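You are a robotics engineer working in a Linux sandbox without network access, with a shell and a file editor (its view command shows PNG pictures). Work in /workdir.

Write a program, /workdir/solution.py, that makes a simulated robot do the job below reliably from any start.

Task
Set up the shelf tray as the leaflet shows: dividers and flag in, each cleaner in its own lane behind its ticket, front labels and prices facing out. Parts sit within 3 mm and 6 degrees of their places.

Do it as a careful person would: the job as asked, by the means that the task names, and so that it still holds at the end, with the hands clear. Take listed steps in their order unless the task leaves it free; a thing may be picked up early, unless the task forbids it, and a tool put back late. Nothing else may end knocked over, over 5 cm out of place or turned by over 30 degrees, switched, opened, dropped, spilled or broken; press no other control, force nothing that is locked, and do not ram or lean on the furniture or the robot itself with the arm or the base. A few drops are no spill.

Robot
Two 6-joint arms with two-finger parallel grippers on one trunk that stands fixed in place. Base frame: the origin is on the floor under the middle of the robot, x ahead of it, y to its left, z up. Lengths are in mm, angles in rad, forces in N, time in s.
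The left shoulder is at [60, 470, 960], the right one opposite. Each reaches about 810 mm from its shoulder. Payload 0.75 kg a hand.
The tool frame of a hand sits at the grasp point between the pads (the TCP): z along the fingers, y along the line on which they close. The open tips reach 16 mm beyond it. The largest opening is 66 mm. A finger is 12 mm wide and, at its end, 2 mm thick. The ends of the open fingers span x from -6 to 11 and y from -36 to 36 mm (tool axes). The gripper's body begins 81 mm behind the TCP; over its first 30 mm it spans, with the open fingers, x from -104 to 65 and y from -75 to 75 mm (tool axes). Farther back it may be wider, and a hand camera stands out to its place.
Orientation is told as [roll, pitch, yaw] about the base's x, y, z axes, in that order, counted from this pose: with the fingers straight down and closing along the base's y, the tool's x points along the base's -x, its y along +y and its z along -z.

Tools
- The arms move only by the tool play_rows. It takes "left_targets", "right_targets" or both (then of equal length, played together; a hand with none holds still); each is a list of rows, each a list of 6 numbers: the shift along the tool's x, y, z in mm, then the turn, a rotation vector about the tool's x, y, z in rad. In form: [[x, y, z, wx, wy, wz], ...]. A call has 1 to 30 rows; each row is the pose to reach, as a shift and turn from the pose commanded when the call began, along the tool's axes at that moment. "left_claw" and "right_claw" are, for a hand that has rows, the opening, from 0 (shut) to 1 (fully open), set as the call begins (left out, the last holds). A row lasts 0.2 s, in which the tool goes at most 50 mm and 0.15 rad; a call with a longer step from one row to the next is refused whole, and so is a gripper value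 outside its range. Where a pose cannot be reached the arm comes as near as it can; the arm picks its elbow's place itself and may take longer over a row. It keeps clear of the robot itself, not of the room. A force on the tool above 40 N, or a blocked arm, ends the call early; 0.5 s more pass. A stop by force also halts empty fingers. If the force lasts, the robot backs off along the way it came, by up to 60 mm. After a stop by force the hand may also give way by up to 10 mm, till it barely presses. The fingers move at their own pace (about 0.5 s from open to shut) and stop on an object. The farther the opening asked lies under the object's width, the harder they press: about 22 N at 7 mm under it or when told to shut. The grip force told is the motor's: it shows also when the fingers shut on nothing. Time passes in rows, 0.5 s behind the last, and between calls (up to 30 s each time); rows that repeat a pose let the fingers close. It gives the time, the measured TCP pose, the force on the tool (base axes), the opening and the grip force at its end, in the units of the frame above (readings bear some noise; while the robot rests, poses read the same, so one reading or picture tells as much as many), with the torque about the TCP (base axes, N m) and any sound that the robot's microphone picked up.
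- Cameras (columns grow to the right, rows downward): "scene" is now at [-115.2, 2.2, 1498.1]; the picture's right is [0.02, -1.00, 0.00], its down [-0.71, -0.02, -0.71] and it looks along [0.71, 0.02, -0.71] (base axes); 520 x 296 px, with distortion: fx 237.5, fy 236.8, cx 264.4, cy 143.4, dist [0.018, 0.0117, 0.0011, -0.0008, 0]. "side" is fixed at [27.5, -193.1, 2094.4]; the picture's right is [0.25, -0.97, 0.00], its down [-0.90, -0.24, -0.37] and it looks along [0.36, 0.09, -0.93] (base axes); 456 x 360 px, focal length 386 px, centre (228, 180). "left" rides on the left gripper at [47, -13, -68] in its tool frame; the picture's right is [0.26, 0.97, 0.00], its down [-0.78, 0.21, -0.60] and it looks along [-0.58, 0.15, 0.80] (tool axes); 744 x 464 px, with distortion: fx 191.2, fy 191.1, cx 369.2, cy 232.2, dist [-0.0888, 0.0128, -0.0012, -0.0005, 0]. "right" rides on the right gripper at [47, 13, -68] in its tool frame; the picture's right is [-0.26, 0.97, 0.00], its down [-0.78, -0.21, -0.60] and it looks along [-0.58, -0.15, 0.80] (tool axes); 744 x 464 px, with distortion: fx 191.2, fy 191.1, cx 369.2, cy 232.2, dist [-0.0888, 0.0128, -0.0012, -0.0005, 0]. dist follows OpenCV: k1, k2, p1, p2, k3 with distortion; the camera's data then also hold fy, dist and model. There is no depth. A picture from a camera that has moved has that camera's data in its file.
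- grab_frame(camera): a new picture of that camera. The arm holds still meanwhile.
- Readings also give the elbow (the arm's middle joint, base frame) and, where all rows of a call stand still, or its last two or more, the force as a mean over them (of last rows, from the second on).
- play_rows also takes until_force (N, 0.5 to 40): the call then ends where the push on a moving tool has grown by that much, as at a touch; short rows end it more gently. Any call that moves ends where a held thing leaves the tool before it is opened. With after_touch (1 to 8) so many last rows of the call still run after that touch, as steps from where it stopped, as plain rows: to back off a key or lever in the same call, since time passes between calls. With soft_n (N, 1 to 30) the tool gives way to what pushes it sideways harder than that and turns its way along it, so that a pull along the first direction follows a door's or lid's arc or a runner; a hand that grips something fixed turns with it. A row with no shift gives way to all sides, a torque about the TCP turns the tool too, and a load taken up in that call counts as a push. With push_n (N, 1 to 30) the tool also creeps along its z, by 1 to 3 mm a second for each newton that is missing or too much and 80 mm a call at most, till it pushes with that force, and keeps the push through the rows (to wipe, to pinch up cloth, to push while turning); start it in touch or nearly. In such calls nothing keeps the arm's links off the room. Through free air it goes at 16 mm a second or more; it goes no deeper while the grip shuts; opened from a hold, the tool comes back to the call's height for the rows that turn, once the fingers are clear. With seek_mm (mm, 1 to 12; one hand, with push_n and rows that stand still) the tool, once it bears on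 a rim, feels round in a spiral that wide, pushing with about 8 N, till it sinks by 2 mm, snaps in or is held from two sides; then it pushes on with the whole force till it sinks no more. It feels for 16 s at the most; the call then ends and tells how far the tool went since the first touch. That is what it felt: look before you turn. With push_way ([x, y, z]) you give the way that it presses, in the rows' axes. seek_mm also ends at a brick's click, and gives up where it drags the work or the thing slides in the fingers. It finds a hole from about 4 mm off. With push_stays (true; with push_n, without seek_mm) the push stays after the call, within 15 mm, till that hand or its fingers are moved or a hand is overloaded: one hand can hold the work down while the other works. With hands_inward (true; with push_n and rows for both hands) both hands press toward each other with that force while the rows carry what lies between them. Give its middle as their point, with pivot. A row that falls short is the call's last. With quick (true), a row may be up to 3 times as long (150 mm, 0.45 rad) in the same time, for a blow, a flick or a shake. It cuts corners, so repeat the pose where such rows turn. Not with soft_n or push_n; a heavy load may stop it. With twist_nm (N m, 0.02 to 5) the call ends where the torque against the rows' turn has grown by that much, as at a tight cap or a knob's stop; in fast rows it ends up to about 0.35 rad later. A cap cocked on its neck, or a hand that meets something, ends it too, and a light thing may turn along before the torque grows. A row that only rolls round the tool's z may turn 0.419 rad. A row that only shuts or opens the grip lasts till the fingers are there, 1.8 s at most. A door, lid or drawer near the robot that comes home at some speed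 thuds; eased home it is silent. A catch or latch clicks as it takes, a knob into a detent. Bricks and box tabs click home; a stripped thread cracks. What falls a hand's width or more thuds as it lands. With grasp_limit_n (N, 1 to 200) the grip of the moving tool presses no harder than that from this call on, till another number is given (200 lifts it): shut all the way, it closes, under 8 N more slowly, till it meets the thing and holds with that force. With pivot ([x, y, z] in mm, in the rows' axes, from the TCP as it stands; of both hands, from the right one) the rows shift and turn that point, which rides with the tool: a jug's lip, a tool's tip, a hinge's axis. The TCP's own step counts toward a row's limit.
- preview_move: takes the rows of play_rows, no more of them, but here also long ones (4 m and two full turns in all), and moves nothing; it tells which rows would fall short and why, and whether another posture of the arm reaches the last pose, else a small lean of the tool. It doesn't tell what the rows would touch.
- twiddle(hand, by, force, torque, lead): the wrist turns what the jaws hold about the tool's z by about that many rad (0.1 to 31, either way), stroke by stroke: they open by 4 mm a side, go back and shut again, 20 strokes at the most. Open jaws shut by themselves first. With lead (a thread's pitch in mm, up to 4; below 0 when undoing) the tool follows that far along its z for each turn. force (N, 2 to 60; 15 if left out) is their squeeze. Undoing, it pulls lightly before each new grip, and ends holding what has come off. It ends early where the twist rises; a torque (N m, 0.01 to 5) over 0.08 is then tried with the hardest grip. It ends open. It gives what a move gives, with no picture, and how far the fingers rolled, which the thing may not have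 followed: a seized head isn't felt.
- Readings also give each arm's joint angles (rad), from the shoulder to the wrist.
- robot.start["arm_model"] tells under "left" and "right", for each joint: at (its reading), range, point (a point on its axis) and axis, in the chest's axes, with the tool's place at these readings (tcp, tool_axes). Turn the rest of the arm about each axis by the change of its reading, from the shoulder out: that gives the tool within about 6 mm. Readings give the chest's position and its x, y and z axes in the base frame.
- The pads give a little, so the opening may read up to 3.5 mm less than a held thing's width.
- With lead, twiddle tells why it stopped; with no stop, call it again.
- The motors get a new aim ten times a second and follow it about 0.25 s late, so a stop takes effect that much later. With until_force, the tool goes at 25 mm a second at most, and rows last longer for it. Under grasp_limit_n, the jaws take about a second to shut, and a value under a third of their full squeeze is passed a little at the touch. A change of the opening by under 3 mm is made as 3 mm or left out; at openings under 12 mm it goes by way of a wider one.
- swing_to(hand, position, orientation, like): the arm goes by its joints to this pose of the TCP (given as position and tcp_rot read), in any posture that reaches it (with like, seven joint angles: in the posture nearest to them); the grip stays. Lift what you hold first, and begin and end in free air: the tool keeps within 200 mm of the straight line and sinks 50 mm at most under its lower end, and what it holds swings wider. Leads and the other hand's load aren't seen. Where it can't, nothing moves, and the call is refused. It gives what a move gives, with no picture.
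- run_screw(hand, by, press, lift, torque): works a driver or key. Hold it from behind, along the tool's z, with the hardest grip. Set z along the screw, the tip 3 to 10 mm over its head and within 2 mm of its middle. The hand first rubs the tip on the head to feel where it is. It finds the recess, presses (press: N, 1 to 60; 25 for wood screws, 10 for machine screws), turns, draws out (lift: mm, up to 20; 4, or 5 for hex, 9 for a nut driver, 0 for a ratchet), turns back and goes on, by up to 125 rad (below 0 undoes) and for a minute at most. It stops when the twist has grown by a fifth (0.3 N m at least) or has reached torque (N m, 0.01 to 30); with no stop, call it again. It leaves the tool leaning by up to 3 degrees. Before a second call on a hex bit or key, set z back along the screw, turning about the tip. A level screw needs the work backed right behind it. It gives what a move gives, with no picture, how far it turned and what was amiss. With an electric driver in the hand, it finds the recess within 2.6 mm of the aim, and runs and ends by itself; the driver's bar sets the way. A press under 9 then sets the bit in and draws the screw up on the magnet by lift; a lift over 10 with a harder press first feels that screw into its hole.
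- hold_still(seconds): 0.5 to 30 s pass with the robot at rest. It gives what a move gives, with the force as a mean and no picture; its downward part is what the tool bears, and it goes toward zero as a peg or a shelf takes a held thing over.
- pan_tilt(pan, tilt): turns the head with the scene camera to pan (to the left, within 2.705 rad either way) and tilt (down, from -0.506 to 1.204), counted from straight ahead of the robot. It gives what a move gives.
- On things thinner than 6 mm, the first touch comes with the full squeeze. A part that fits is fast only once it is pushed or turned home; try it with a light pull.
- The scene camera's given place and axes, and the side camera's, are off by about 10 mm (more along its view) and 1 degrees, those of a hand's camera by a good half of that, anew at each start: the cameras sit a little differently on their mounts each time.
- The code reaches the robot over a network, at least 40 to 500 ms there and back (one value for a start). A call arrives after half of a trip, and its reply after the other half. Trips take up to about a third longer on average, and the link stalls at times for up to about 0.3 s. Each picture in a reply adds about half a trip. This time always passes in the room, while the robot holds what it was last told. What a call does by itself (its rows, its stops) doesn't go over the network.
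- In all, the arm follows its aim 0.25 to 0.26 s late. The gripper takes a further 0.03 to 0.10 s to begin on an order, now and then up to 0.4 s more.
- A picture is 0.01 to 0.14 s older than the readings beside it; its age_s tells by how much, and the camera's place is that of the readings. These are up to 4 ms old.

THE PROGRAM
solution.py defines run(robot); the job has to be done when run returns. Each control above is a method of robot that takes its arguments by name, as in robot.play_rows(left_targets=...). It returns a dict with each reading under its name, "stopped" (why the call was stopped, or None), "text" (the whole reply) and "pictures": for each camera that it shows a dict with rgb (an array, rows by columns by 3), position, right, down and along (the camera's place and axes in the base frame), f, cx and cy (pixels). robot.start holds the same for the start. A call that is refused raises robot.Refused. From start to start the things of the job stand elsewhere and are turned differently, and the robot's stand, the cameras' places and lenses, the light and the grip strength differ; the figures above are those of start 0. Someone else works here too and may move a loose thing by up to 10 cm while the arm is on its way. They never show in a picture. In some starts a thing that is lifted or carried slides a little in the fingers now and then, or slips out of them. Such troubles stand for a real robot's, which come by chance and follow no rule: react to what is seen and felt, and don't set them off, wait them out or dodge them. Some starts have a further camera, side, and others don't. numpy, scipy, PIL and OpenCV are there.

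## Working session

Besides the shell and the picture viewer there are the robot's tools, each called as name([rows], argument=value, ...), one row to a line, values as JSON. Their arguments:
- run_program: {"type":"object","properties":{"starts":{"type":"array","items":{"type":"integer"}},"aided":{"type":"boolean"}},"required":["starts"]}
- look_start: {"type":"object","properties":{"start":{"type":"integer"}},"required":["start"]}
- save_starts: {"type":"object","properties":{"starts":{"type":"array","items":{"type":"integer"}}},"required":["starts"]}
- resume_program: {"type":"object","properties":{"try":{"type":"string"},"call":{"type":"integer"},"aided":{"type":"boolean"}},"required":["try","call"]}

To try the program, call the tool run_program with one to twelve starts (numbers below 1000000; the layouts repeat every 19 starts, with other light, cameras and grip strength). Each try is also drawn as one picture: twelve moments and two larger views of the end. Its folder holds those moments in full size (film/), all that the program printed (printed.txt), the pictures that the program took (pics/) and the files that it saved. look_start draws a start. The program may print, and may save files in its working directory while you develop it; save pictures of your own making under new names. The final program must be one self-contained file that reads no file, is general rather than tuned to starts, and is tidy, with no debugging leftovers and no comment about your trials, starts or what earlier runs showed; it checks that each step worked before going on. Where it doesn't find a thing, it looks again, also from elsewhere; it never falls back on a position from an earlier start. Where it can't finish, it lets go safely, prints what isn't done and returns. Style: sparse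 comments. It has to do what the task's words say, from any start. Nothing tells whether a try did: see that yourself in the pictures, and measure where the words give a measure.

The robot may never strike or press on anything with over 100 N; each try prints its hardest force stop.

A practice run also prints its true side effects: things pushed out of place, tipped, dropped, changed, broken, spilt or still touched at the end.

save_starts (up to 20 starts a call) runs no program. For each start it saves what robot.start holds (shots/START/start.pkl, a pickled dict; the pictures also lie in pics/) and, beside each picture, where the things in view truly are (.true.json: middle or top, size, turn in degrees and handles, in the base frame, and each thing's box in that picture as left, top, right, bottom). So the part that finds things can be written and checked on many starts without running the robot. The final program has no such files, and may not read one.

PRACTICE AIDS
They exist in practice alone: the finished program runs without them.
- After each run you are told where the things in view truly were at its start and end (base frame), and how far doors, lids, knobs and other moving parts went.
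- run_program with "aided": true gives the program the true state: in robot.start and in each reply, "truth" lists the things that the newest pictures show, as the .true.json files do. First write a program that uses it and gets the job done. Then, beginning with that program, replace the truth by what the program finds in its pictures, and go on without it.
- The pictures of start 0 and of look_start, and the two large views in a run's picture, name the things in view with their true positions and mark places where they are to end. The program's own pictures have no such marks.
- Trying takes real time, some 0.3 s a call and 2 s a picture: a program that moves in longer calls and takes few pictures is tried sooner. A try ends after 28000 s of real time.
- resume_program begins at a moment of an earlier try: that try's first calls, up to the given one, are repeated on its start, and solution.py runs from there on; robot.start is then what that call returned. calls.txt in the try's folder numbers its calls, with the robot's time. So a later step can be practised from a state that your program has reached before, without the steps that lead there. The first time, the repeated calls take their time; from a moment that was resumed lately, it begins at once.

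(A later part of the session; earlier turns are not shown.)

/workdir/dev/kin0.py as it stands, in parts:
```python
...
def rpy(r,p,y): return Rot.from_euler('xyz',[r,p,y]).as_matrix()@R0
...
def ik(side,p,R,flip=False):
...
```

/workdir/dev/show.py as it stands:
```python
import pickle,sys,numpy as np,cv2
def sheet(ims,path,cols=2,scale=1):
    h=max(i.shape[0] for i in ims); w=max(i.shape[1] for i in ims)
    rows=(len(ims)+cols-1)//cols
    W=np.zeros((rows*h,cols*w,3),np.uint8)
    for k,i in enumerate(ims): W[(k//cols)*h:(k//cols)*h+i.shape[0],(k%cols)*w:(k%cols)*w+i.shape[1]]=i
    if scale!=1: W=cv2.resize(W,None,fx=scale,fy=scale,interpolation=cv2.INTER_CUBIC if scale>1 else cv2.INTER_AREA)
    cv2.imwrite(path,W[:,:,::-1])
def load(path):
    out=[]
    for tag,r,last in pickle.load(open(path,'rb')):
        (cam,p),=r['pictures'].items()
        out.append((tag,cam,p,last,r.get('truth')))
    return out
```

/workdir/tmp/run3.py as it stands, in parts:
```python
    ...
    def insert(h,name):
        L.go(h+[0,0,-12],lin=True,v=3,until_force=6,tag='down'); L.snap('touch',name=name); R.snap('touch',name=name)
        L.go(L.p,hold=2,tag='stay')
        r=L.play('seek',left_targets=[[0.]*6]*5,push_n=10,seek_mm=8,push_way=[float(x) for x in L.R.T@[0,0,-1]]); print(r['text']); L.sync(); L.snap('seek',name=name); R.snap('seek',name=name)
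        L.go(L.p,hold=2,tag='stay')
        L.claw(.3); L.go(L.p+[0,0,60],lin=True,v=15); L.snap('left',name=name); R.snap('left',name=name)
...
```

```bash
cd /workdir; cut -c1-210 runs/006_start17/printed.txt | sed 's/None \[("[a-z]* joints allow.*//' | head -130
```

```text
1  right t 1.8 at [ 298.5 -348.8 1179.9] cmd [ 300. -350. 1180.] F [2.9, 2.1, 4.0] gap 65.9 0.1 
  pic 0 carton []
2  left t 6.0 at [ 279.4  200.1 1119.7] cmd [ 280.  200. 1120.] F [2.5, -2.8, 2.4] gap 65.9 0.0 
3  right t 7.8 at [ 393.6 -214.3 1105.6] cmd [ 394. -212. 1105.] F [-6.4, -4.8, -4.4] gap 65.9 0.1 
  pic 1 above [('small bathroom cleaner bottle', [394.0, -212.0, 969.0], -92.0, 0), ('small bathroom cleaner bottle', [457.0, -382.0, 969.0], -18.0, 0)]
4  right t 9.2 at [ 396.2 -211.2 1049.7] cmd [ 394. -212. 1055.] F [8.3, 5.9, 2.5] gap 65.9 0.0 
5 fix right t 10.1 at [ 394.5 -211.4 1054.7] cmd [ 391.8 -212.8 1060.3] F [8.1, 6.1, 2.8] gap 65.9 0.2 
  pic 2 around [('small bathroom cleaner bottle', [394.0, -212.0, 969.0], -92.0, 0), ('small bathroom cleaner bottle', [457.0, -382.0, 969.0], -18.0, 0)]
6 claw right t 12.0 at [ 393.3 -212.3 1055.2] cmd [ 391.8 -212.8 1060.3] F [7.0, 4.9, 1.4] gap 25.2 29.2 
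  pic 3 shut [('small bathroom cleaner bottle', [393.0, -215.0, 970.0], -92.0, 1), ('small bathroom cleaner bottle', [457.0, -382.0, 969.0], -18.0, 0)]
7  right t 13.9 at [ 394.2 -211.4 1147.9] cmd [ 394. -212. 1150.] F [-5.9, -5.1, -7.9] gap 25.2 29.2 
  pic 4 lifted [('small bathroom cleaner bottle', [396.0, -214.0, 1063.0], -91.0, 2), ('small bathroom cleaner bottle', [457.0, -382.0, 969.0], -18.0, 0)]
8  right t 17.9 at [ 355.9  -65.6 1134.1] cmd [ 357.8  -66.4 1135. ] F [-4.9, -6.5, -6.9] gap 25.2 28.6 
9  right t 19.0 at [ 356.5  -66.  1091.3] cmd [ 357.8  -66.4 1091. ] F [-4.2, -4.8, -4.7] gap 25.2 29.0 
10  left t 21.5 at [ 340.2    3.7 1023.6] cmd [ 3.3980e+02 -4.0000e-01  1.0235e+03] F [-3.7, 4.5, 0.8] gap 65.9 0.0 
11 fix left t 22.4 at [ 3.3930e+02 -1.0000e+00  1.0243e+03] cmd [ 339.5   -4.5 1023.4] F [-3.7, 6.1, -0.2] gap 65.9 0.0 
12  right t 26.8 at [ 358.2  -64.1 1083.2] cmd [ 357.8  -66.4 1091. ] F [-4.0, -4.7, -5.8] gap 25.2 29.1 
  pic 5 turn [('small bathroom cleaner bottle', [352.0, -71.0, 1000.0], 61.0, 7), ('small bathroom cleaner bottle', [457.0, -382.0, 969.0], -18.0, 0)]
13  right t 29.1 at [ 358.7  -63.5 1079.5] cmd [ 357.8  -66.4 1091. ] F [0.2, -0.6, -4.1] gap 25.2 29.5 
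  pic 6 turn [('small bathroom cleaner bottle', [355.0, -69.0, 999.0], 21.0, 5), ('small bathroom cleaner bottle', [457.0, -382.0, 969.0], -18.0, 0)]
14  right t 31.4 at [ 357.5  -64.8 1089.9] cmd [ 357.8  -66.4 1091. ] F [-7.3, -8.9, -6.8] gap 25.2 28.8 
  pic 7 turn [('small bathroom cleaner bottle', [358.0, -70.0, 1005.0], -23.0, 3), ('small bathroom cleaner bottle', [457.0, -382.0, 969.0], -18.0, 0)]
15  right t 33.8 at [ 358.5  -63.6 1085.6] cmd [ 357.8  -66.4 1091. ] F [4.3, 6.6, 2.4] gap 25.2 28.9 
  pic 8 turn [('small bathroom cleaner bottle', [360.0, -71.0, 1001.0], -68.0, 1), ('small bathroom cleaner bottle', [457.0, -382.0, 969.0], -18.0, 0)]
16  right t 36.2 at [ 359.7  -63.  1076.3] cmd [ 357.8  -66.4 1091. ] F [9.2, 13.6, 2.5] gap 25.2 29.0 
  pic 9 turn [('small bathroom cleaner bottle', [361.0, -75.0, 992.0], -114.0, 3), ('small bathroom cleaner bottle', [457.0, -382.0, 969.0], -18.0, 0)]
17  right t 38.6 at [ 358.2  -63.9 1086. ] cmd [ 357.8  -66.4 1091. ] F [4.8, 5.9, 2.0] gap 25.2 28.8 
  pic 10 turn [('small bathroom cleaner bottle', [358.0, -77.0, 1001.0], -158.0, 4), ('small bathroom cleaner bottle', [457.0, -382.0, 969.0], -18.0, 0)]
18  right t 41.0 at [ 357.9  -64.7 1089.1] cmd [ 357.8  -66.4 1091. ] F [-2.4, -4.4, -5.0] gap 25.2 28.9 
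  pic 11 turn [('small bathroom cleaner bottle', [354.0, -77.0, 1005.0], 156.0, 6), ('small bathroom cleaner bottle', [457.0, -382.0, 969.0], -18.0, 0)]
19  right t 46.5 at [ 359.1  -62.9 1076.2] cmd [ 357.8  -66.4 1091. ] F [5.4, 8.1, 0.3] gap 25.2 29.0 
20  right t 51.5 at [ 359.3  -62.9 1076.1] cmd [ 357.8  -66.4 1091. ] F [1.1, 3.0, -4.3] gap 25.2 29.1 
21  right t 52.6 at [ 359.1  -63.9 1082.7] cmd [ 357.8  -66.4 1091. ] F [-0.7, -0.8, -4.9] gap 25.2 29.2 
  pic 12 turn [('small bathroom cleaner bottle', [353.0, -74.0, 999.0], 111.0, 7), ('small bathroom cleaner bottle', [457.0, -382.0, 969.0], -18.0, 0)]
22  left t 55.1 at [ 280.2  198.6 1122.9] cmd [ 280.  200. 1120.] F [3.1, -3.4, 1.2] gap 65.9 0.0 
23  right t 60.2 at [ 359.5  -63.8 1079.1] cmd [ 357.8  -66.4 1091. ] F [0.5, -0.3, -5.8] gap 25.2 29.0 
24  right t 61.9 at [ 359.1  -64.2 1086.5] cmd [ 357.8  -66.4 1091. ] F [-5.1, -5.9, -6.6] gap 25.2 29.1 
25  right t 63.0 at [ 359.6  -63.2 1122. ] cmd [ 357.8  -66.4 1135. ] F [5.5, 8.6, -0.2] gap 25.2 28.9 
26  right t 65.0 at [ 400.2 -207.5 1139.6] cmd [ 394. -212. 1150.] F [9.8, 7.8, 3.5] gap 25.2 29.5 
27  right t 66.7 at [ 396.6 -209.6 1062. ] cmd [ 394. -212. 1070.] F [7.9, 6.9, 0.4] gap 25.2 29.0 
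28 down right t 68.7 at [ 395.2 -211.  1054.8] cmd [ 394. -212. 1040.] F [-1.7, -1.6, -0.4] gap 25.2 29.3 stopped in row 6 (right hand): the force on the tool changed by as much as was asked; the commanded pose
time_s: 68.7
left_position: [279.2, 200.0, 1121.2]
left_tcp_rot: [-0.011, -1.053, -1.042]
left_wrist_force: [0.4, 0.7, 0.6]
left_moment: [0.07, 0.09, -0.1]
left_finger_gap: 65.9
left_gripper_force: 0.1
left_joint angles: [0.73, -0.6, 0.0, 2.243, 0.565, 0.543, -0.658]
left_elbow: [-30.0, 550.0, 1241.0]
right_position: [395.2, -211.0, 1054.8]
right_tcp_rot: [-0.005, 0.009, -0.035]
right_wrist_force: [-1.7, -1.6, -0.4]
right_moment: [0.01, -0.17, -0.01]
right_finger_gap: 25.2
right_gripper_force: 29.3
right_joint angles: [0.656, 0.229, 0.0, 1.29, 0.003, 1.634, 0.691]
right_elbow: [160.0, -393.2, 1238.9]
right joints allow a turn about the tool's z of: [2.269, -3.665]
chest position: [0.1, -0.1, 960.0]
chest axes: [[1.0, 0.0, 0.0], [0.0, 1.0, 0.0], [0.0, 0.0, 1.0]]
head pan, tilt: [-0.079, 0.881]
stopped in row 6 (right hand): the force on the tool changed by as much as was asked; the commanded pose now lies on the row's line, as far along as the tool got
29 stay right t 70.0 at [ 395.3 -211.  1054.8] cmd [ 395.2 -211.  1054.8] F [5.6, 3.8, 7.2] gap 25.2 29.3 
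  pic 13 down [('small bathroom cleaner bottle', [394.0, -214.0, 970.0], -92.0, 1), ('small bathroom cleaner bottle', [457.0, -382.0, 969.0], -18.0, 0)]
30 claw right t 71.9 at [ 395.5 -210.8 1054.6] cmd [ 395.2 -211.  1054.8] F [4.6, 3.2, 2.5] gap 65.7 0.1 
31  right t 72.9 at [ 392.3 -213.1 1115.2] cmd [ 394. -212. 1115.] F [-5.8, -4.8, -4.1] gap 65.7 0.0 
  pic 14 left [('small bathroom cleaner bottle', [393.0, -213.0, 969.0], -92.0, 0), ('small bathroom cleaner bottle', [457.0, -382.0, 969.0], -18.0, 0)]
32  right t 74.5 at [ 382.8 -300.2 1109.6] cmd [ 381.9 -301.1 1112. ] F [6.0, 3.1, 4.6] gap 65.7 0.1 
  pic 15 above [('small floor cleaner jug', [381.0, -305.0, 973.0], -103.0, 0)]
33  right t 75.8 at [ 382.  -301.  1058.9] cmd [ 381.9 -301.1 1062. ] F [6.4, 3.9, 1.6] gap 65.7 0.1 
34 fix right t 76.7 at [ 381.2 -301.3 1059. ] cmd [ 381.8 -301.2 1065.1] F [2.7, 1.9, -1.1] gap 65.7 0.0 
35 fix right t 77.7 at [ 381.8 -302.8 1061.3] cmd [ 382.5 -301.  1068.1] F [2.4, 0.3, -2.2] gap 65.7 0.0 
  pic 16 around [('small floor cleaner jug', [381.0, -305.0, 973.0], -103.0, 0)]
36 claw right t 80.0 at [ 380.8 -301.9 1062.5] cmd [ 382.5 -301.  1068.1] F [-0.7, 0.0, 0.5] gap 22.5 28.7 
  pic 17 shut [('small floor cleaner jug', [380.0, -307.0, 974.0], -103.0, 1)]
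37  right t 82.0 at [ 378.6 -303.8 1153.2] cmd [ 381.9 -301.1 1157. ] F [-6.1, -2.9, -8.9] gap 22.5 28.8 
  pic 18 lifted [('small floor cleaner jug', [379.0, -309.0, 1065.0], -102.0, 1)]
38  right t 87.0 at [ 356.3  -66.9 1139.7] cmd [ 357.8  -66.4 1142. ] F [-6.6, -8.6, -9.8] gap 22.5 29.3 
39  right t 88.1 at [ 356.9  -66.6 1097.3] cmd [ 357.8  -66.4 1098. ] F [0.7, 1.5, -1.9] gap 22.5 29.0 
40  left t 90.4 at [ 339.6    1.5 1027.9] cmd [ 3.398e+02 -4.000e-01  1.027e+03] F [-3.5, 4.7, -0.2] gap 65.9 0.0 
41 fix left t 91.2 at [ 3.4020e+02 -6.0000e-01  1.0268e+03] cmd [ 340.1   -2.3 1026.1] F [-3.7, 5.7, 1.2] gap 65.9 0.0 
42  right t 95.7 at [ 357.9  -66.8 1096.3] cmd [ 357.8  -66.4 1098. ] F [-5.7, -9.1, -9.3] gap 22.5 29.8 
  pic 19 turn [('small floor cleaner jug', [355.0, -70.0, 1009.0], 62.0, 6)]
43  right t 98.0 at [ 358.9  -64.3 1087.7] cmd [ 357.8  -66.4 1098. ] F [6.0, 8.1, -1.3] gap 22.5 29.0 
  pic 20 turn [('small floor cleaner jug', [359.0, -68.0, 996.0], 22.0, 5)]
44  right t 100.3 at [ 359.6  -63.4 1082.1] cmd [ 357.8  -66.4 1098. ] F [1.1, 1.5, -5.8] gap 22.5 28.5 
  pic 21 turn [('small floor cleaner jug', [363.0, -71.0, 995.0], -23.0, 3)]
45  right t 102.7 at [ 358.6  -62.9 1080.5] cmd [ 357.8  -66.4 1098. ] F [10.5, 14.6, 0.7] gap 22.5 29.0 
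  pic 22 turn [('small floor cleaner jug', [362.0, -75.0, 994.0], -68.0, 1)]
46  right t 105.0 at [ 357.9  -63.5 1089.2] cmd [ 357.8  -66.4 1098. ] F [5.7, 8.8, -0.3] gap 22.5 29.2 
  pic 23 turn [('small floor cleaner jug', [359.0, -79.0, 1002.0], -113.0, 2)]
47  right t 107.3 at [ 357.5  -64.9 1089.5] cmd [ 357.8  -66.4 1098. ] F [0.9, 1.4, -4.0] gap 22.5 28.9 
  pic 24 turn [('small floor cleaner jug', [354.0, -81.0, 1002.0], -157.0, 5)]
48  right t 109.7 at [ 357.7  -65.  1092.4] cmd [ 357.8  -66.4 1098. ] F [-3.2, -4.5, -6.0] gap 22.5 29.0 
  pic 25 turn [('small floor cleaner jug', [350.0, -78.0, 1007.0], 157.0, 6)]
49  right t 115.3 at [ 357.2  -64.8 1090.9] cmd [ 357.8  -66.4 1098. ] F [5.3, 5.6, -2.2] gap 22.5 29.2 
50  right t 120.4 at [ 357.6  -64.4 1086.5] cmd [ 357.8  -66.4 1098. ] F [-1.8, -1.3, -8.0] gap 22.5 29.1 
51  right t 121.5 at [ 357.5  -64.4 1089.5] cmd [ 357.8  -66.4 1098. ] F [6.4, 9.0, 0.0] gap 22.5 29.2 
  pic 26 turn [('small floor cleaner jug', [351.0, -71.0, 1002.0], 112.0, 6)]
52  left t 124.0 at [ 279.8  196.3 1120.4] cmd [ 280.  200. 1120.] F [2.4, -4.0, 1.4] gap 65.9 0.1 
53  right t 129.2 at [ 358.   -64.6 1085.7] cmd [ 357.8  -66.4 1098. ] F [5.4, 6.1, -2.7] gap 22.5 29.2 
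54  right t 130.8 at [ 357.8  -64.7 1089. ] cmd [ 357.8  -66.4 1098. ] F [2.7, 3.1, -3.0] gap 22.5 29.3 
55  right t 131.9 at [ 358.8  -63.3 1127.4] cmd [ 357.8  -66.4 1142. ] F [8.4, 11.9, 1.6] gap 22.5 28.7 
56  right t 134.8 at [ 384.6 -301.4 1149.2] cmd [ 381.9 -301.1 1157. ] F [8.7, 5.4, 0.7] gap 22.5 29.3 
57  right t 136.4 at [ 380.4 -306.7 1094.6] cmd [ 381.9 -301.1 1077. ] F [1.0, -3.9, 26.9] gap 22.5 29.1 
58 down right t 137.8 at [ 381.7 -308.9 1094.9] cmd [ 381.9 -301.1 1047. ] F [-2.7, -1.9, 3.4] gap 22.5 28.8 stopped in row 3 (right hand): the force on the tool changed by as much as was asked; the commanded p
time_s: 137.8
left_position: [278.7, 197.8, 1119.1]
left_tcp_rot: [-0.016, -1.054, -1.038]
left_wrist_force: [0.2, 0.0, 1.0]
left_moment: [0.06, 0.04, -0.04]
left_finger_gap: 65.9
left_gripper_force: 0.0
left_joint angles: [0.738, -0.595, 0.0, 2.246, 0.567, 0.531, -0.656]
left_elbow: [-28.0, 549.9, 1242.1]
right_position: [381.7, -308.9, 1094.9]
right_tcp_rot: [0.04, -0.049, -0.243]
right_wrist_force: [-2.7, -1.9, 3.4]
right_moment: [0.22, -0.05, 0.04]
right_finger_gap: 22.5
right_gripper_force: 28.8
right_joint angles: [0.466, -0.035, 0.0, 1.497, 0.0, 1.616, 0.707]
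right_elbow: [103.8, -448.0, 1262.0]
right joints allow a turn about the tool's z of: [2.269, -3.665]
chest position: [-0.0, -0.1, 960.0]
chest axes: [[1.0, 0.0, 0.0001], [0.0, 1.0, 0.0], [-0.0001, 0.0, 1.0]]
head pan, tilt: [-0.079, 0.881]
stopped in row 3 (right hand): the force on the tool changed by as much as was asked; the commanded pose now lies on the row's line, as far along as the tool got
59 stay right t 139.1 at [ 381.7 -308.9 1095.2] cmd [ 381.7 -308.9 1094.9] F [-1.7, -1.4, 0.8] gap 22.5 29.1 
```

View /workdir/runs/006_start17/film.png

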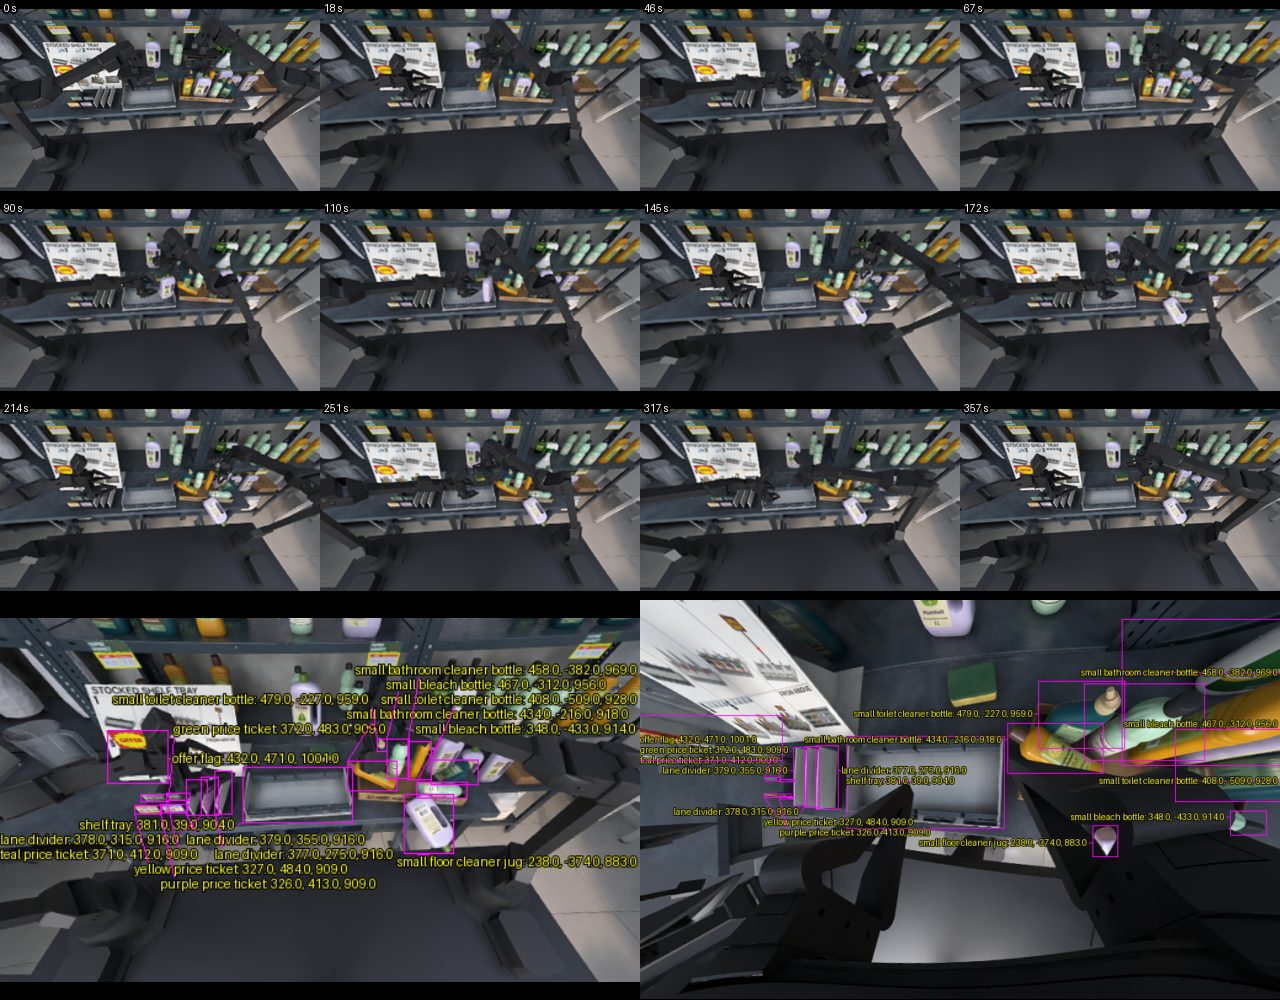

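```bash
cd /workdir; cut -c1-330 runs/006_start15/printed.txt | sed 's/None \[("[a-z]* joints allow.*//' | grep -v -E '^(left_|right_|chest|head|time_s|left joints|right joints)' | grep -v ' id ' | sed "s/'lane divider', //g" | cut -c1-260 | head -120
```

```text
1  right t 3.9 at [ 279.4 -299.4 1176.7] cmd [ 280. -300. 1180.] F [3.5, 1.2, 5.2] gap 65.9 0.0 
2  left t 6.2 at [452.8 109.6 998. ] cmd [ 454.1  109.7 1006. ] F [7.3, -7.1, 1.4] gap 65.9 0.1 
63  right t 85.4 at [357.9  18.6 992.7] cmd [ 361.    22.9 1006. ] F [-4.2, -6.9, 0.0] gap 65.9 0.1 
64  left t 87.5 at [ 420.3  278.1 1024.6] cmd [ 420.   281.3 1033. ] F [4.7, -4.1, 1.9] gap 26.1 0.0 
65  left t 88.7 at [420.6 278.4 976.1] cmd [420.  281.3 973. ] F [-1.0, -0.5, 3.5] gap 26.1 0.1 
  pic 15 above [([442.0, 361.0, 916.0], -91.0, 0), ([441.0, 321.0, 916.0], -91.0, 0), ([440.0, 281.0, 916.0], -91.0, 0)]
66  left t 90.2 at [421.1 279.8 945.2] cmd [420.  281.3 943. ] F [0.4, -0.9, 2.7] gap 26.1 0.0 
67 fix left t 91.2 at [421.2 281.4 943.7] cmd [418.9 282.9 940.8] F [1.2, -0.3, 1.8] gap 26.1 0.0 
  pic 16 around [([442.0, 361.0, 916.0], -91.0, 0), ([441.0, 321.0, 917.0], -91.0, 1), ([440.0, 281.0, 917.0], -91.0, 0)]
68 claw left t 93.6 at [418.3 276.4 943.4] cmd [418.9 282.9 940.8] F [-2.0, -0.8, 1.2] gap 2.7 33.1 
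  pic 17 shut [([441.0, 367.0, 916.0], -92.0, 0), ([440.0, 327.0, 917.0], -92.0, 0), ([437.0, 286.0, 917.0], -92.0, 2)]
69  left t 96.1 at [415.6 279.4 956.3] cmd [420.  281.3 968. ] F [-0.4, -2.5, -5.4] gap 2.7 32.6 
  pic 18 lift [([436.0, 370.0, 916.0], -93.0, 0), ([435.0, 330.0, 917.0], -93.0, 0), ([434.0, 289.0, 929.0], -93.0, 3)]
70  left t 98.3 at [ 418.6  282.6 1023.9] cmd [ 420.   281.3 1033. ] F [1.0, -0.9, -3.9] gap 2.7 32.6 
  pic 19 lifted [([436.0, 370.0, 916.0], -93.0, 0), ([435.0, 330.0, 917.0], -93.0, 0), ([435.0, 291.0, 996.0], -92.0, 4)]
71  left t 100.6 at [ 454.6  131.4 1037.6] cmd [ 454.8  128.8 1037. ] F [-4.3, 6.4, -3.0] gap 2.7 32.8 
72  left t 101.9 at [457.1 129.4 990.5] cmd [454.8 128.8 987. ] F [0.3, -0.7, 2.1] gap 2.7 32.8 
73 fix left t 103.0 at [454.4 128.8 985.3] cmd [452.5 128.3 983.5] F [1.1, -0.9, 2.9] gap 2.7 32.7 
74 fix left t 104.1 at [453.6 129.8 984.9] cmd [452.8 128.3 985.2] F [-4.3, 6.1, -1.2] gap 2.7 33.4 
  pic 20 over [([436.0, 370.0, 916.0], -93.0, 0), ([435.0, 330.0, 917.0], -93.0, 0), ([473.0, 141.0, 957.0], -92.0, 3)]
  pic 21 over [([436.0, 370.0, 916.0], -93.0, 0), ([435.0, 330.0, 917.0], -93.0, 0), ([473.0, 141.0, 957.0], -92.0, 3)]
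75 down left t 107.5 at [452.5 130.1 977.3] cmd [454.8 128.8 935. ] F [-2.2, 2.1, -1.9] gap 2.7 32.5 stopped in row 7 (left hand): the force on the tool changed by as much as was asked; the commanded pose now lies on the row's line, as far along as the tool go
stopped in row 7 (left hand): the force on the tool changed by as much as was asked; the commanded pose now lies on the row's line, as far along as the tool got
  pic 22 touch [([436.0, 370.0, 916.0], -93.0, 0), ([435.0, 330.0, 917.0], -93.0, 0), ([472.0, 141.0, 950.0], -92.0, 3)]
  pic 23 touch [([436.0, 370.0, 916.0], -93.0, 0), ([435.0, 330.0, 917.0], -93.0, 0), ([472.0, 141.0, 950.0], -92.0, 3)]
76 stay left t 109.9 at [451.5 131.2 977.5] cmd [452.5 130.1 977.3] F [-3.3, 3.7, -1.1] gap 2.7 33.1 
77 seek left t 113.4 at [452.8 124.9 969.5] cmd [452.5 130.1 977.3] F [2.8, -4.1, 4.5] gap 2.7 33.4 stopped in row 5 (left hand): it sank and bears again, or is held from two sides; the commanded pose is now the measured one [("left joints allow a turn about t
the left tool went since the first touch: [0.2, -3.1, -5.8]
stopped in row 5 (left hand): it sank and bears again, or is held from two sides; the commanded pose is now the measured one
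  pic 24 seek [([436.0, 370.0, 916.0], -93.0, 0), ([435.0, 330.0, 917.0], -93.0, 0), ([474.0, 136.0, 944.0], -92.0, 7)]
  pic 25 seek [([436.0, 370.0, 916.0], -93.0, 0), ([435.0, 330.0, 917.0], -93.0, 0), ([474.0, 136.0, 944.0], -92.0, 7)]
78 stay left t 115.8 at [452.9 124.8 969.3] cmd [452.8 124.9 969.5] F [4.1, -5.0, 4.2] gap 2.7 33.4 
79 claw left t 117.7 at [452.4 125.2 968. ] cmd [452.8 124.9 969.5] F [3.5, -4.2, 1.1] gap 19.9 0.2 
80  left t 119.5 at [ 452.5  126.4 1017. ] cmd [ 452.8  124.9 1029.5] F [1.2, -1.0, -3.5] gap 19.9 0.1 
  pic 26 left [([436.0, 370.0, 916.0], -93.0, 0), ([435.0, 330.0, 917.0], -93.0, 0), ([475.0, 102.0, 913.0], -4.0, 90)]
  pic 27 left [([436.0, 370.0, 916.0], -93.0, 0), ([435.0, 330.0, 917.0], -93.0, 0), ([475.0, 102.0, 913.0], -4.0, 90)]
81  left t 124.3 at [ 434.9  410.3 1014.3] cmd [ 433.  418. 1020.] F [8.1, -3.4, 1.8] gap 26.9 0.1 
82  left t 125.6 at [432.4 419.4 963.1] cmd [433. 418. 960.] F [0.1, -0.2, 3.1] gap 26.9 0.0 
  pic 28 above [('teal price ticket', [436.0, 432.0, 909.0], -89.0, 0)]
83  left t 127.1 at [432.  419.5 932.7] cmd [433. 418. 930.] F [-0.6, 0.0, 2.9] gap 26.9 0.1 
84 fix left t 128.2 at [431.8 418.6 926.8] cmd [434.  416.5 927.3] F [-5.3, -0.2, -1.0] gap 26.9 0.0 
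85 fix left t 129.2 at [431.9 416.8 927.4] cmd [435.2 415.9 930.5] F [-3.7, -0.4, -1.7] gap 26.9 0.0 
  pic 29 around [('teal price ticket', [436.0, 432.0, 909.0], -89.0, 0)]
86 claw left t 131.8 at [433.3 417.  927.7] cmd [435.2 415.9 930.5] F [0.0, -0.6, -0.3] gap 3.1 33.1 
  pic 30 shut [('teal price ticket', [433.0, 432.0, 909.0], -91.0, 2)]
87  left t 134.2 at [431.5 418.4 946.6] cmd [433. 418. 955.] F [1.2, -0.6, -4.0] gap 2.7 33.5 
  pic 31 lift [('teal price ticket', [431.0, 434.0, 928.0], -93.0, 3)]
88  left t 136.4 at [ 431.3  418.4 1014.4] cmd [ 433.  418. 1030.] F [1.5, -0.4, -9.4] gap 2.7 33.2 
  pic 32 lifted [('teal price ticket', [431.0, 434.0, 996.0], -94.0, 5)]
89  left t 139.3 at [ 391.6  174.4 1026.5] cmd [ 395.9  172.9 1024. ] F [-5.7, 3.7, -2.3] gap 2.7 33.2 
90  left t 140.5 at [395.  173.1 968.3] cmd [395.9 172.9 962. ] F [0.6, -0.2, 2.5] gap 2.7 32.7 
91 fix left t 141.6 at [396.  171.8 961.4] cmd [396.8 172.8 955.7] F [0.2, 0.2, 2.7] gap 2.7 32.5 
  pic 33 over [('teal price ticket', [397.0, 194.0, 941.0], -95.0, 3)]
  pic 34 over [('teal price ticket', [397.0, 194.0, 941.0], -95.0, 3)]
92 down left t 144.8 at [396.6 172.7 949.9] cmd [395.9 172.9 922. ] F [-1.2, 0.7, -2.0] gap 2.7 33.0 stopped in row 7 (left hand): the force on the tool changed by as much as was asked; the commanded pose now lies on the row's line, as far along as the tool go
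stopped in row 7 (left hand): the force on the tool changed by as much as was asked; the commanded pose now lies on the row's line, as far along as the tool got
  pic 35 touch [('teal price ticket', [398.0, 195.0, 930.0], -95.0, 3)]
  pic 36 touch [('teal price ticket', [398.0, 195.0, 930.0], -95.0, 3)]
93 stay left t 147.3 at [396.3 175.1 950.9] cmd [396.6 172.7 949.9] F [-2.0, 2.8, -1.2] gap 2.7 32.7 
94 seek left t 161.0 at [399.  166.3 939.8] cmd [396.6 172.7 949.9] F [1.9, -1.5, 4.2] gap 2.7 33.6 stopped in row 5 (left hand): it sank and bears again, or is held from two sides; the commanded pose is now the measured one [("left joints allow a turn about t
the left tool went since the first touch: [1.4, -7.2, -8.8]
stopped in row 5 (left hand): it sank and bears again, or is held from two sides; the commanded pose is now the measured one
  pic 37 seek [('teal price ticket', [400.0, 190.0, 926.0], -94.0, 19)]
  pic 38 seek [('teal price ticket', [400.0, 190.0, 926.0], -94.0, 19)]
95 stay left t 163.4 at [399.  166.2 939.8] cmd [399.  166.3 939.8] F [1.5, -2.3, 2.8] gap 2.7 32.5 
96 claw left t 165.3 at [399.3 166.1 939.3] cmd [399.  166.3 939.8] F [3.6, -2.9, 2.1] gap 19.9 0.1 
97  left t 167.2 at [397.9 166.5 990.3] cmd [399.  166.3 999.8] F [1.5, -1.4, -4.4] gap 19.9 0.0 
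  pic 39 left [('teal price ticket', [397.0, 186.0, 923.0], -93.0, 25)]
  pic 40 left [('teal price ticket', [397.0, 186.0, 923.0], -93.0, 25)]
98  left t 172.0 at [ 376.2  479.  1073.1] cmd [ 375.   479.1 1076. ] F [4.4, -0.2, 2.6] gap 65.5 0.0 
  pic 41 flag [('offer flag', [517.0, 501.0, 1001.0], -94.0, 0)]
99  left t 174.0 at [ 431.9  496.8 1051.2] cmd [ 435.4  498.  1056. ] F [-4.0, -2.0, -1.1] gap 65.5 0.1 
  pic 42 flag [('offer flag', [517.0, 501.0, 1001.0], -94.0, 0)]
100  left t 176.1 at [ 458.3  477.1 1036. ] cmd [ 458.8  477.6 1032.9] F [0.0, -1.0, 1.0] gap 39.8 0.2 
  pic 43 above [('offer flag', [517.0, 501.0, 1001.0], -94.0, 0)]
101  left t 177.9 at [ 490.4  478.8 1010.7] cmd [ 495.  477. 1016.] F [-8.7, 0.3, 0.7] gap 39.8 0.2 
102 fix left t 178.9 at [ 496.2  478.9 1015.7] cmd [ 499.6  475.2 1021.3] F [-9.6, 0.1, 0.2] gap 39.8 0.2 
103 fix left t 180.0 at [ 496.1  476.4 1015.6] cmd [ 498.4  473.3 1021.6] F [-4.8, 0.4, -2.0] gap 39.8 0.3 
  pic 44 around [('offer flag', [532.0, 501.0, 1002.0], -97.0, 1)]
104 claw left t 182.3 at [ 497.   474.5 1016.8] cmd [ 498.4  473.3 1021.6] F [-1.2, -0.9, -0.4] gap 0.0 25.4 
  pic 45 shut [('offer flag', [529.0, 501.0, 1001.0], -97.0, 0)]
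105  left t 184.7 at [ 493.8  475.5 1030.6] cmd [ 495.  477. 1041.] F [1.9, 1.7, -3.3] gap 0.0 25.5 
  pic 46 lift [('offer flag', [529.0, 501.0, 1001.0], -97.0, 0)]
106  left t 186.8 at [ 493.5  477.4 1075.1] cmd [ 495.  477. 1086.] F [1.3, -2.1, -1.8] gap 0.0 25.9 
107  left t 188.2 at [ 426.   477.6 1094.7] cmd [ 425.  477. 1096.] F [6.1, 0.3, 1.0] gap 0.0 25.1 
  pic 47 lifted [('offer flag', [529.0, 501.0, 1001.0], -97.0, 0)]
108  left t 192.2 at [ 474.4  162.3 1095.8] cmd [ 475.8  158.9 1096. ] F [-3.3, 4.7, -0.3] gap 0.0 25.6 
  pic 48 over [('offer flag', [529.0, 501.0, 1001.0], -97.0, 0)]
  pic 49 over [('offer flag', [529.0, 501.0, 1001.0], -97.0, 0)]
109  right t 194.7 at [ 408.3   29.1 1044. ] cmd [ 411.3   31.1 1076. ] F [0.4, 0.1, -2.6] gap 65.9 0.1 
  pic 50 flag [('offer flag', [529.0, 501.0, 1001.0], -97.0, 0)]
110  right t 196.5 at [ 409.    67.9 1082.2] cmd [ 412.7   71.1 1096. ] F [-5.3, -8.4, -2.9] gap 65.9 0.0 
  pic 51 flag [('offer flag', [529.0, 501.0, 1001.0], -97.0, 0)]
111  left t 198.2 at [ 459.7  165.  1047.7] cmd [ 455.9  159.6 1036. ] F [2.3, -0.3, 7.3] gap 0.0 25.4 
112 claw left t 200.2 at [ 459.8  165.  1046.7] cmd [ 455.9  159.6 1036. ] F [1.6, 1.9, 6.0] gap 65.9 0.1 
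113  left t 201.7 at [ 416.4  159.3 1087.1] cmd [ 415.9  159.6 1096. ] F [1.0, -0.6, -4.1] gap 65.9 0.0 
  pic 52 dropped [('offer flag', [529.0, 501.0, 1001.0], -97.0, 0)]
```

```bash
cd /workdir; cat > tmp/v1.py <<'E'
import sys; sys.path.insert(0,'dev')
from show import *
L=load(f'runs/{sys.argv[1]}/log.pkl')
def g(i):
    im=(255*(L[i][2]['rgb']/255.)**.8).astype(np.uint8); cv2.putText(im,f'{i} {L[i][0]} {L[i][1]}',(5,18),0,.6,(255,255,0),2); return im
sheet([g(int(i)) for i in sys.argv[3].split(',')],sys.argv[2],int(sys.argv[4]) if len(sys.argv)>4 else 2,float(sys.argv[5]) if len(sys.argv)>5 else 1)
E
python3 tmp/v1.py 006_start15 tmp/a.png 15,17,19,20,21,22
```

```text
(no output)
```

View /workdir/tmp/a.png

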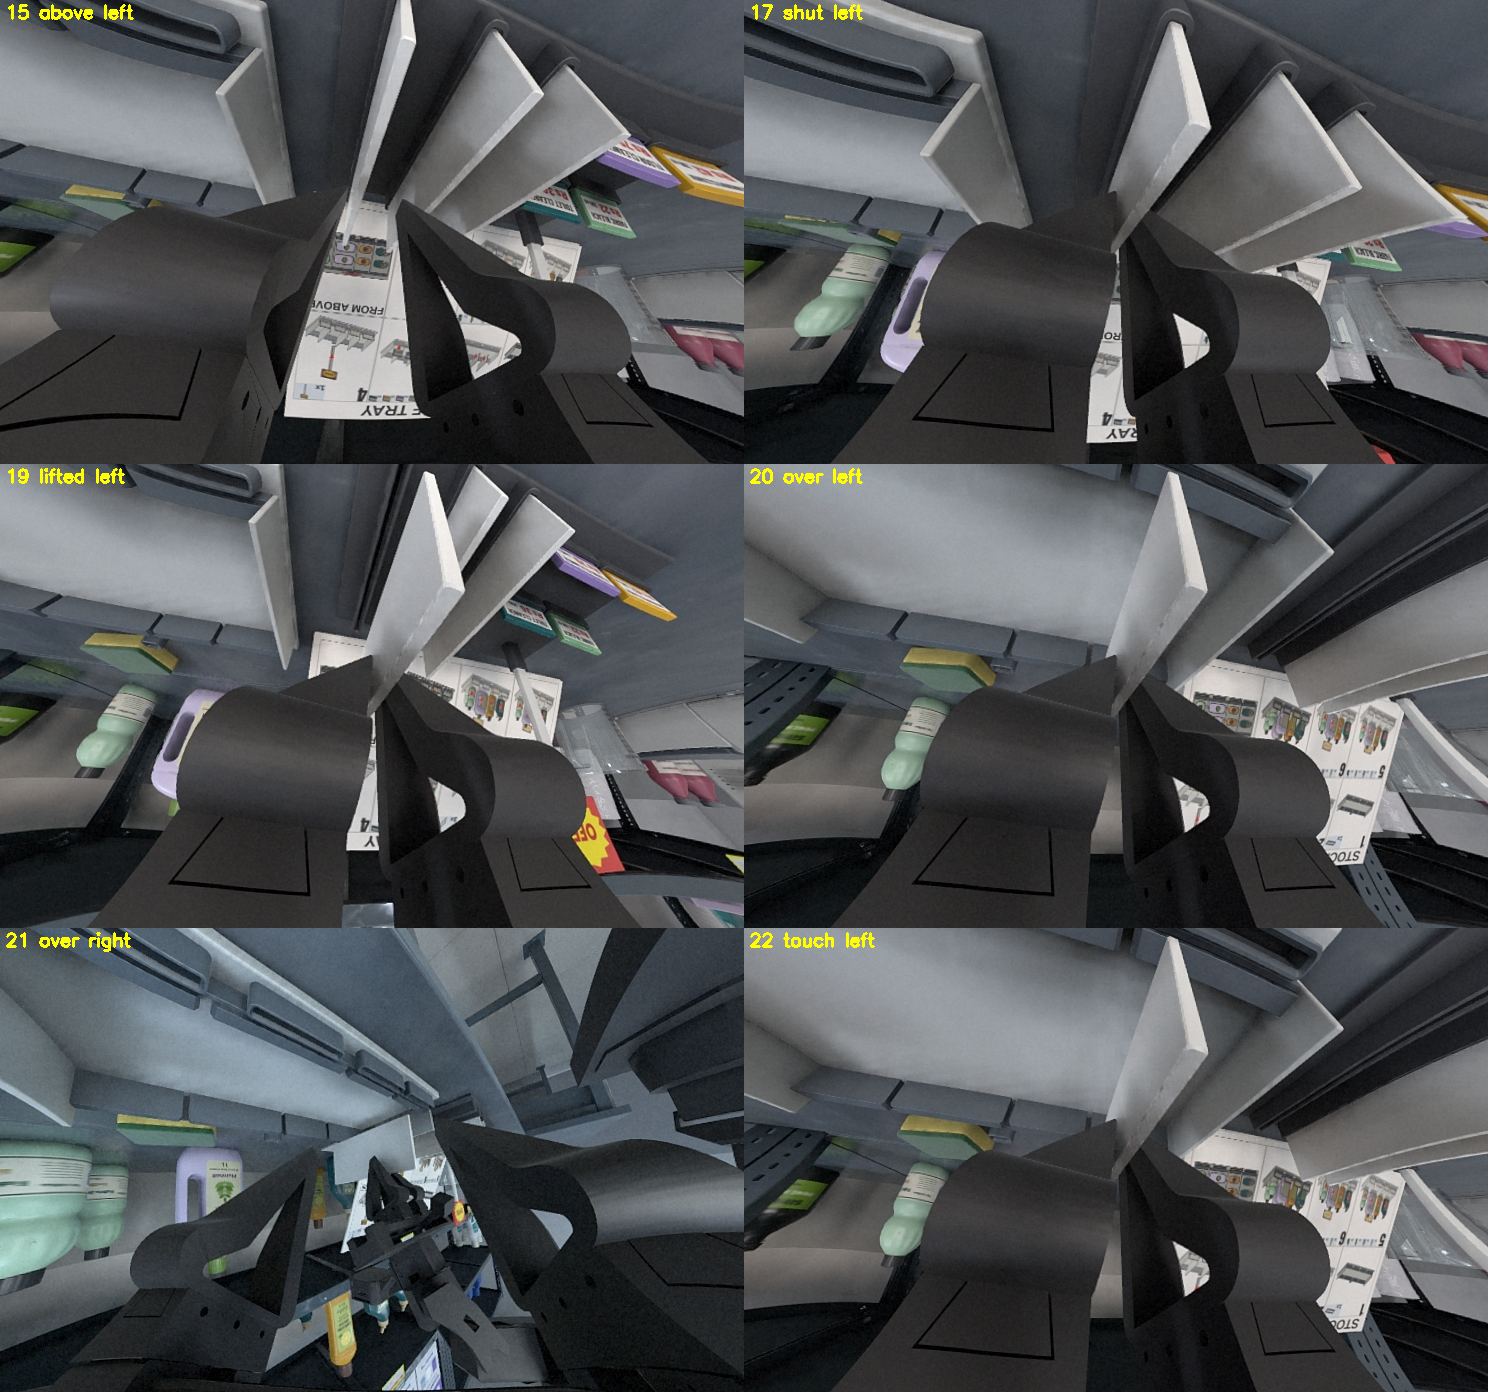

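```bash
cd /workdir; ls -la --time-style=full-iso runs/006_start15 runs/006_start17 | cut -c30-; ls -la --time-style=full-iso solution.py; cat > tmp/fric.py <<'E'
exec(open('dev/kin0.py').read())
import cv2
C=pickle.load(open('runs/006_start15/calls.pkl','rb'))
Q=[];M=[];F=[]
for tag,n,a,p,R,r in C:
    if tag=='id':
        Q.append(ik(n,p,R)); M.append(ik(n,np.array(r[n+'_position']),rpy(*r[n+'_tcp_rot']))); F.append(r[n+'_wrist_force'])
Q=np.degrees(Q);M=np.degrees(M)
np.set_printoptions(precision=2,suppress=True,linewidth=200)
im=np.full((900,1500,3),255,np.uint8)
for j in range(6):
    x=Q[1:,j]-M[:-1,j]; y=M[1:,j]-M[:-1,j]; ox,oy=250+500*(j%3),225+450*(j//3); S=80
    cv2.line(im,(ox-240,oy),(ox+240,oy),(0,0,0)); cv2.line(im,(ox,oy-215),(ox,oy+215),(0,0,0)); cv2.line(im,(ox-200,oy+200),(ox+200,oy-200),(200,200,200))
    for k in (-2,-1,1,2): cv2.circle(im,(ox+k*S,oy),2,(0,0,0),-1); cv2.circle(im,(ox,oy+k*S),2,(0,0,0),-1)
    for a,b in zip(x,y): cv2.circle(im,(int(ox+a*S),int(oy-b*S)),3,(0,0,255),-1)
    cv2.putText(im,f'q{j+1}',(ox-230,oy-190),0,.7,(0,0,0))
cv2.imwrite('tmp/a.png',im); print(Q.mean(0))
for i in range(1,25): print(Q[i]-M[i-1],M[i]-M[i-1],M[i]-Q[i])
E
python3 tmp/fric.py; python3 tmp/v1.py 006_start17 tmp/b.png 5,7,8,9,11,21,22,24 2
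```

```text
4096 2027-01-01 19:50:16.483879524 +0000 .
4096 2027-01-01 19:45:34.319869211 +0000 ..
2498 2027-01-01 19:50:04.773983598 +0000 calls.pkl
3501 1970-01-01 00:00:00.000000000 +0000 calls.txt
4096 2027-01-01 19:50:16.467879524 +0000 film
4659 1970-01-01 00:00:00.000000000 +0000 film.png
2404 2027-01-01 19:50:04.767879096 +0000 log.pkl
4096 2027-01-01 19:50:04.713585312 +0000 pics
8696 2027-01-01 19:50:04.723879094 +0000 printed.txt
0045 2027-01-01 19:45:34.324794958 +0000 solution.py



4096 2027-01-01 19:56:57.175894169 +0000 .
4096 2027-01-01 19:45:34.319869211 +0000 ..
5325 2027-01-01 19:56:20.888902230 +0000 calls.pkl
5185 1970-01-01 00:00:00.000000000 +0000 calls.txt
4096 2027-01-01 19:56:57.151894168 +0000 film
9805 1970-01-01 00:00:00.000000000 +0000 film.png
4753 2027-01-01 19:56:20.879892843 +0000 log.pkl
4096 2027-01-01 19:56:14.655526831 +0000 pics
0266 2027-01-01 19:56:20.842115373 +0000 printed.txt
0045 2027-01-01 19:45:33.991117578 +0000 solution.py
-rw-r--r-- 1 agent agent 10045 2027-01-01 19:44:47.134275091 +0000 solution.py
[ 47.43  18.4   81.38 -17.59  53.51  34.29]
[ 0.53 -0.01 -0.45 -1.64 -0.7   0.33] [ 0.17  0.07 -0.12 -1.15 -0.42  0.06] [-0.35  0.07  0.32  0.49  0.28 -0.26]
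[-1.17 -0.56 -2.02 -1.38 -0.92 -0.31] [-1.25 -0.13 -1.28 -0.66 -0.55 -0.41] [-0.08  0.43  0.73  0.72  0.36 -0.1 ]
[ 0.54  0.27 -0.26  0.93 -0.47  0.48] [ 0.44  0.   -0.05  0.96 -0.06  0.43] [-0.1  -0.27  0.22  0.04  0.41 -0.05]
[ 0.56  0.09 -0.32 -0.72 -0.32  0.22] [ 0.36  0.05 -0.13 -0.32 -0.16  0.13] [-0.2  -0.04  0.19  0.4   0.16 -0.08]
[-0.35 -0.45  0.04  0.73  0.62  0.59] [-0.27 -0.05  0.12  1.06  0.44  0.19] [ 0.08  0.39  0.08  0.33 -0.17 -0.4 ]
[-0.05 -0.53  0.85  0.79 -0.64  1.39] [-0.04  0.03  1.01  1.08 -0.69  1.21] [ 0.01  0.56  0.16  0.29 -0.05 -0.19]
[ 0.61 -0.02  0.13 -0.95  1.66  1.24] [ 0.42 -0.02  0.05 -0.47  1.76  0.91] [-0.19  0.   -0.09  0.48  0.1  -0.34]
[ 1.29  1.67  0.6  -2.63 -0.15  0.56] [ 1.08  1.35  0.17 -1.85  0.14  0.31] [-0.21 -0.33 -0.43  0.78  0.29 -0.25]
[-0.48 -0.07  0.59  0.21 -1.27 -1.18] [-0.48  0.08  0.89  0.55 -1.52 -1.22] [ 0.    0.14  0.3   0.34 -0.25 -0.04]
[-0.23 -1.51  0.73 -0.6   0.78 -0.63] [-0.13 -0.3   0.31  0.01  0.75 -0.38] [ 0.1   1.22 -0.42  0.61 -0.04  0.25]
[ 0.83  0.49  0.81 -3.92  0.23  0.57] [ 0.53  0.05  0.53 -3.21 -0.    0.26] [-0.29 -0.44 -0.28  0.71 -0.23 -0.31]
[ 0.29 -0.64  0.94 -0.56 -0.25  0.55] [ 0.01  0.07  0.63 -0.09 -0.07  0.21] [-0.28  0.71 -0.32  0.47  0.18 -0.34]
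[-0.01  0.37 -0.36  0.19 -0.29 -1.12] [-0.05 -0.08  0.22  0.75 -0.32 -1.38] [-0.05 -0.45  0.59  0.56 -0.02 -0.26]
[-0.94  0.68 -0.38  2.47 -0.96  2.81] [-1.03  0.26 -0.12  2.73 -0.39  2.09] [-0.1  -0.42  0.26  0.26  0.57 -0.73]
[ 0.09  0.8  -1.23 -0.79  0.15  0.64] [-0.05  0.31 -0.83  0.18  0.18  0.09] [-0.13 -0.49  0.4   0.97  0.03 -0.55]
[ 0.26 -0.75 -1.72 -1.88  0.68  0.45] [ 0.02  0.02 -0.97 -1.29  0.44  0.11] [-0.24  0.77  0.75  0.59 -0.24 -0.34]
[ 0.18 -2.73  0.49 -2.15 -0.81  0.48] [-0.09 -1.85  0.43 -1.11 -0.58 -0.34] [-0.27  0.88 -0.07  1.04  0.22 -0.81]
[-0.34 -0.49 -0.7   0.    0.12  0.08] [-0.51 -0.11  0.13  0.33 -0.14 -0.19] [-0.17  0.37  0.82  0.32 -0.26 -0.26]
[ 0.62 -0.89  0.04  0.9   1.24  0.52] [ 0.26 -0.03 -0.05  1.35  1.15  0.15] [-0.36  0.87 -0.1   0.45 -0.09 -0.37]
[ 0.94  0.48 -0.18 -2.46 -0.12 -1.61] [ 0.82  0.05  0.12 -2.08 -0.17 -1.11] [-0.13 -0.44  0.3   0.38 -0.05  0.5 ]
[-0.37  0.38 -1.   -0.33 -0.71 -0.45] [-0.27 -0.05 -0.74  0.02 -0.29 -0.61] [ 0.1  -0.43  0.26  0.35  0.42 -0.17]
[ 0.09  1.13 -0.36  1.35  1.01  0.91] [-0.06  0.62 -0.24  1.58  0.85  0.56] [-0.15 -0.51  0.12  0.24 -0.16 -0.35]
[-1.24  1.8   0.3   0.79  0.63  0.57] [-1.31  1.49  0.06  1.28  0.83  0.3 ] [-0.07 -0.31 -0.23  0.48  0.21 -0.27]
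[ 0.61 -0.76 -1.28 -0.52 -1.12  0.67] [ 0.03  0.04 -1.04  0.4  -0.7  -0.01] [-0.58  0.8   0.24  0.93  0.42 -0.68]
```

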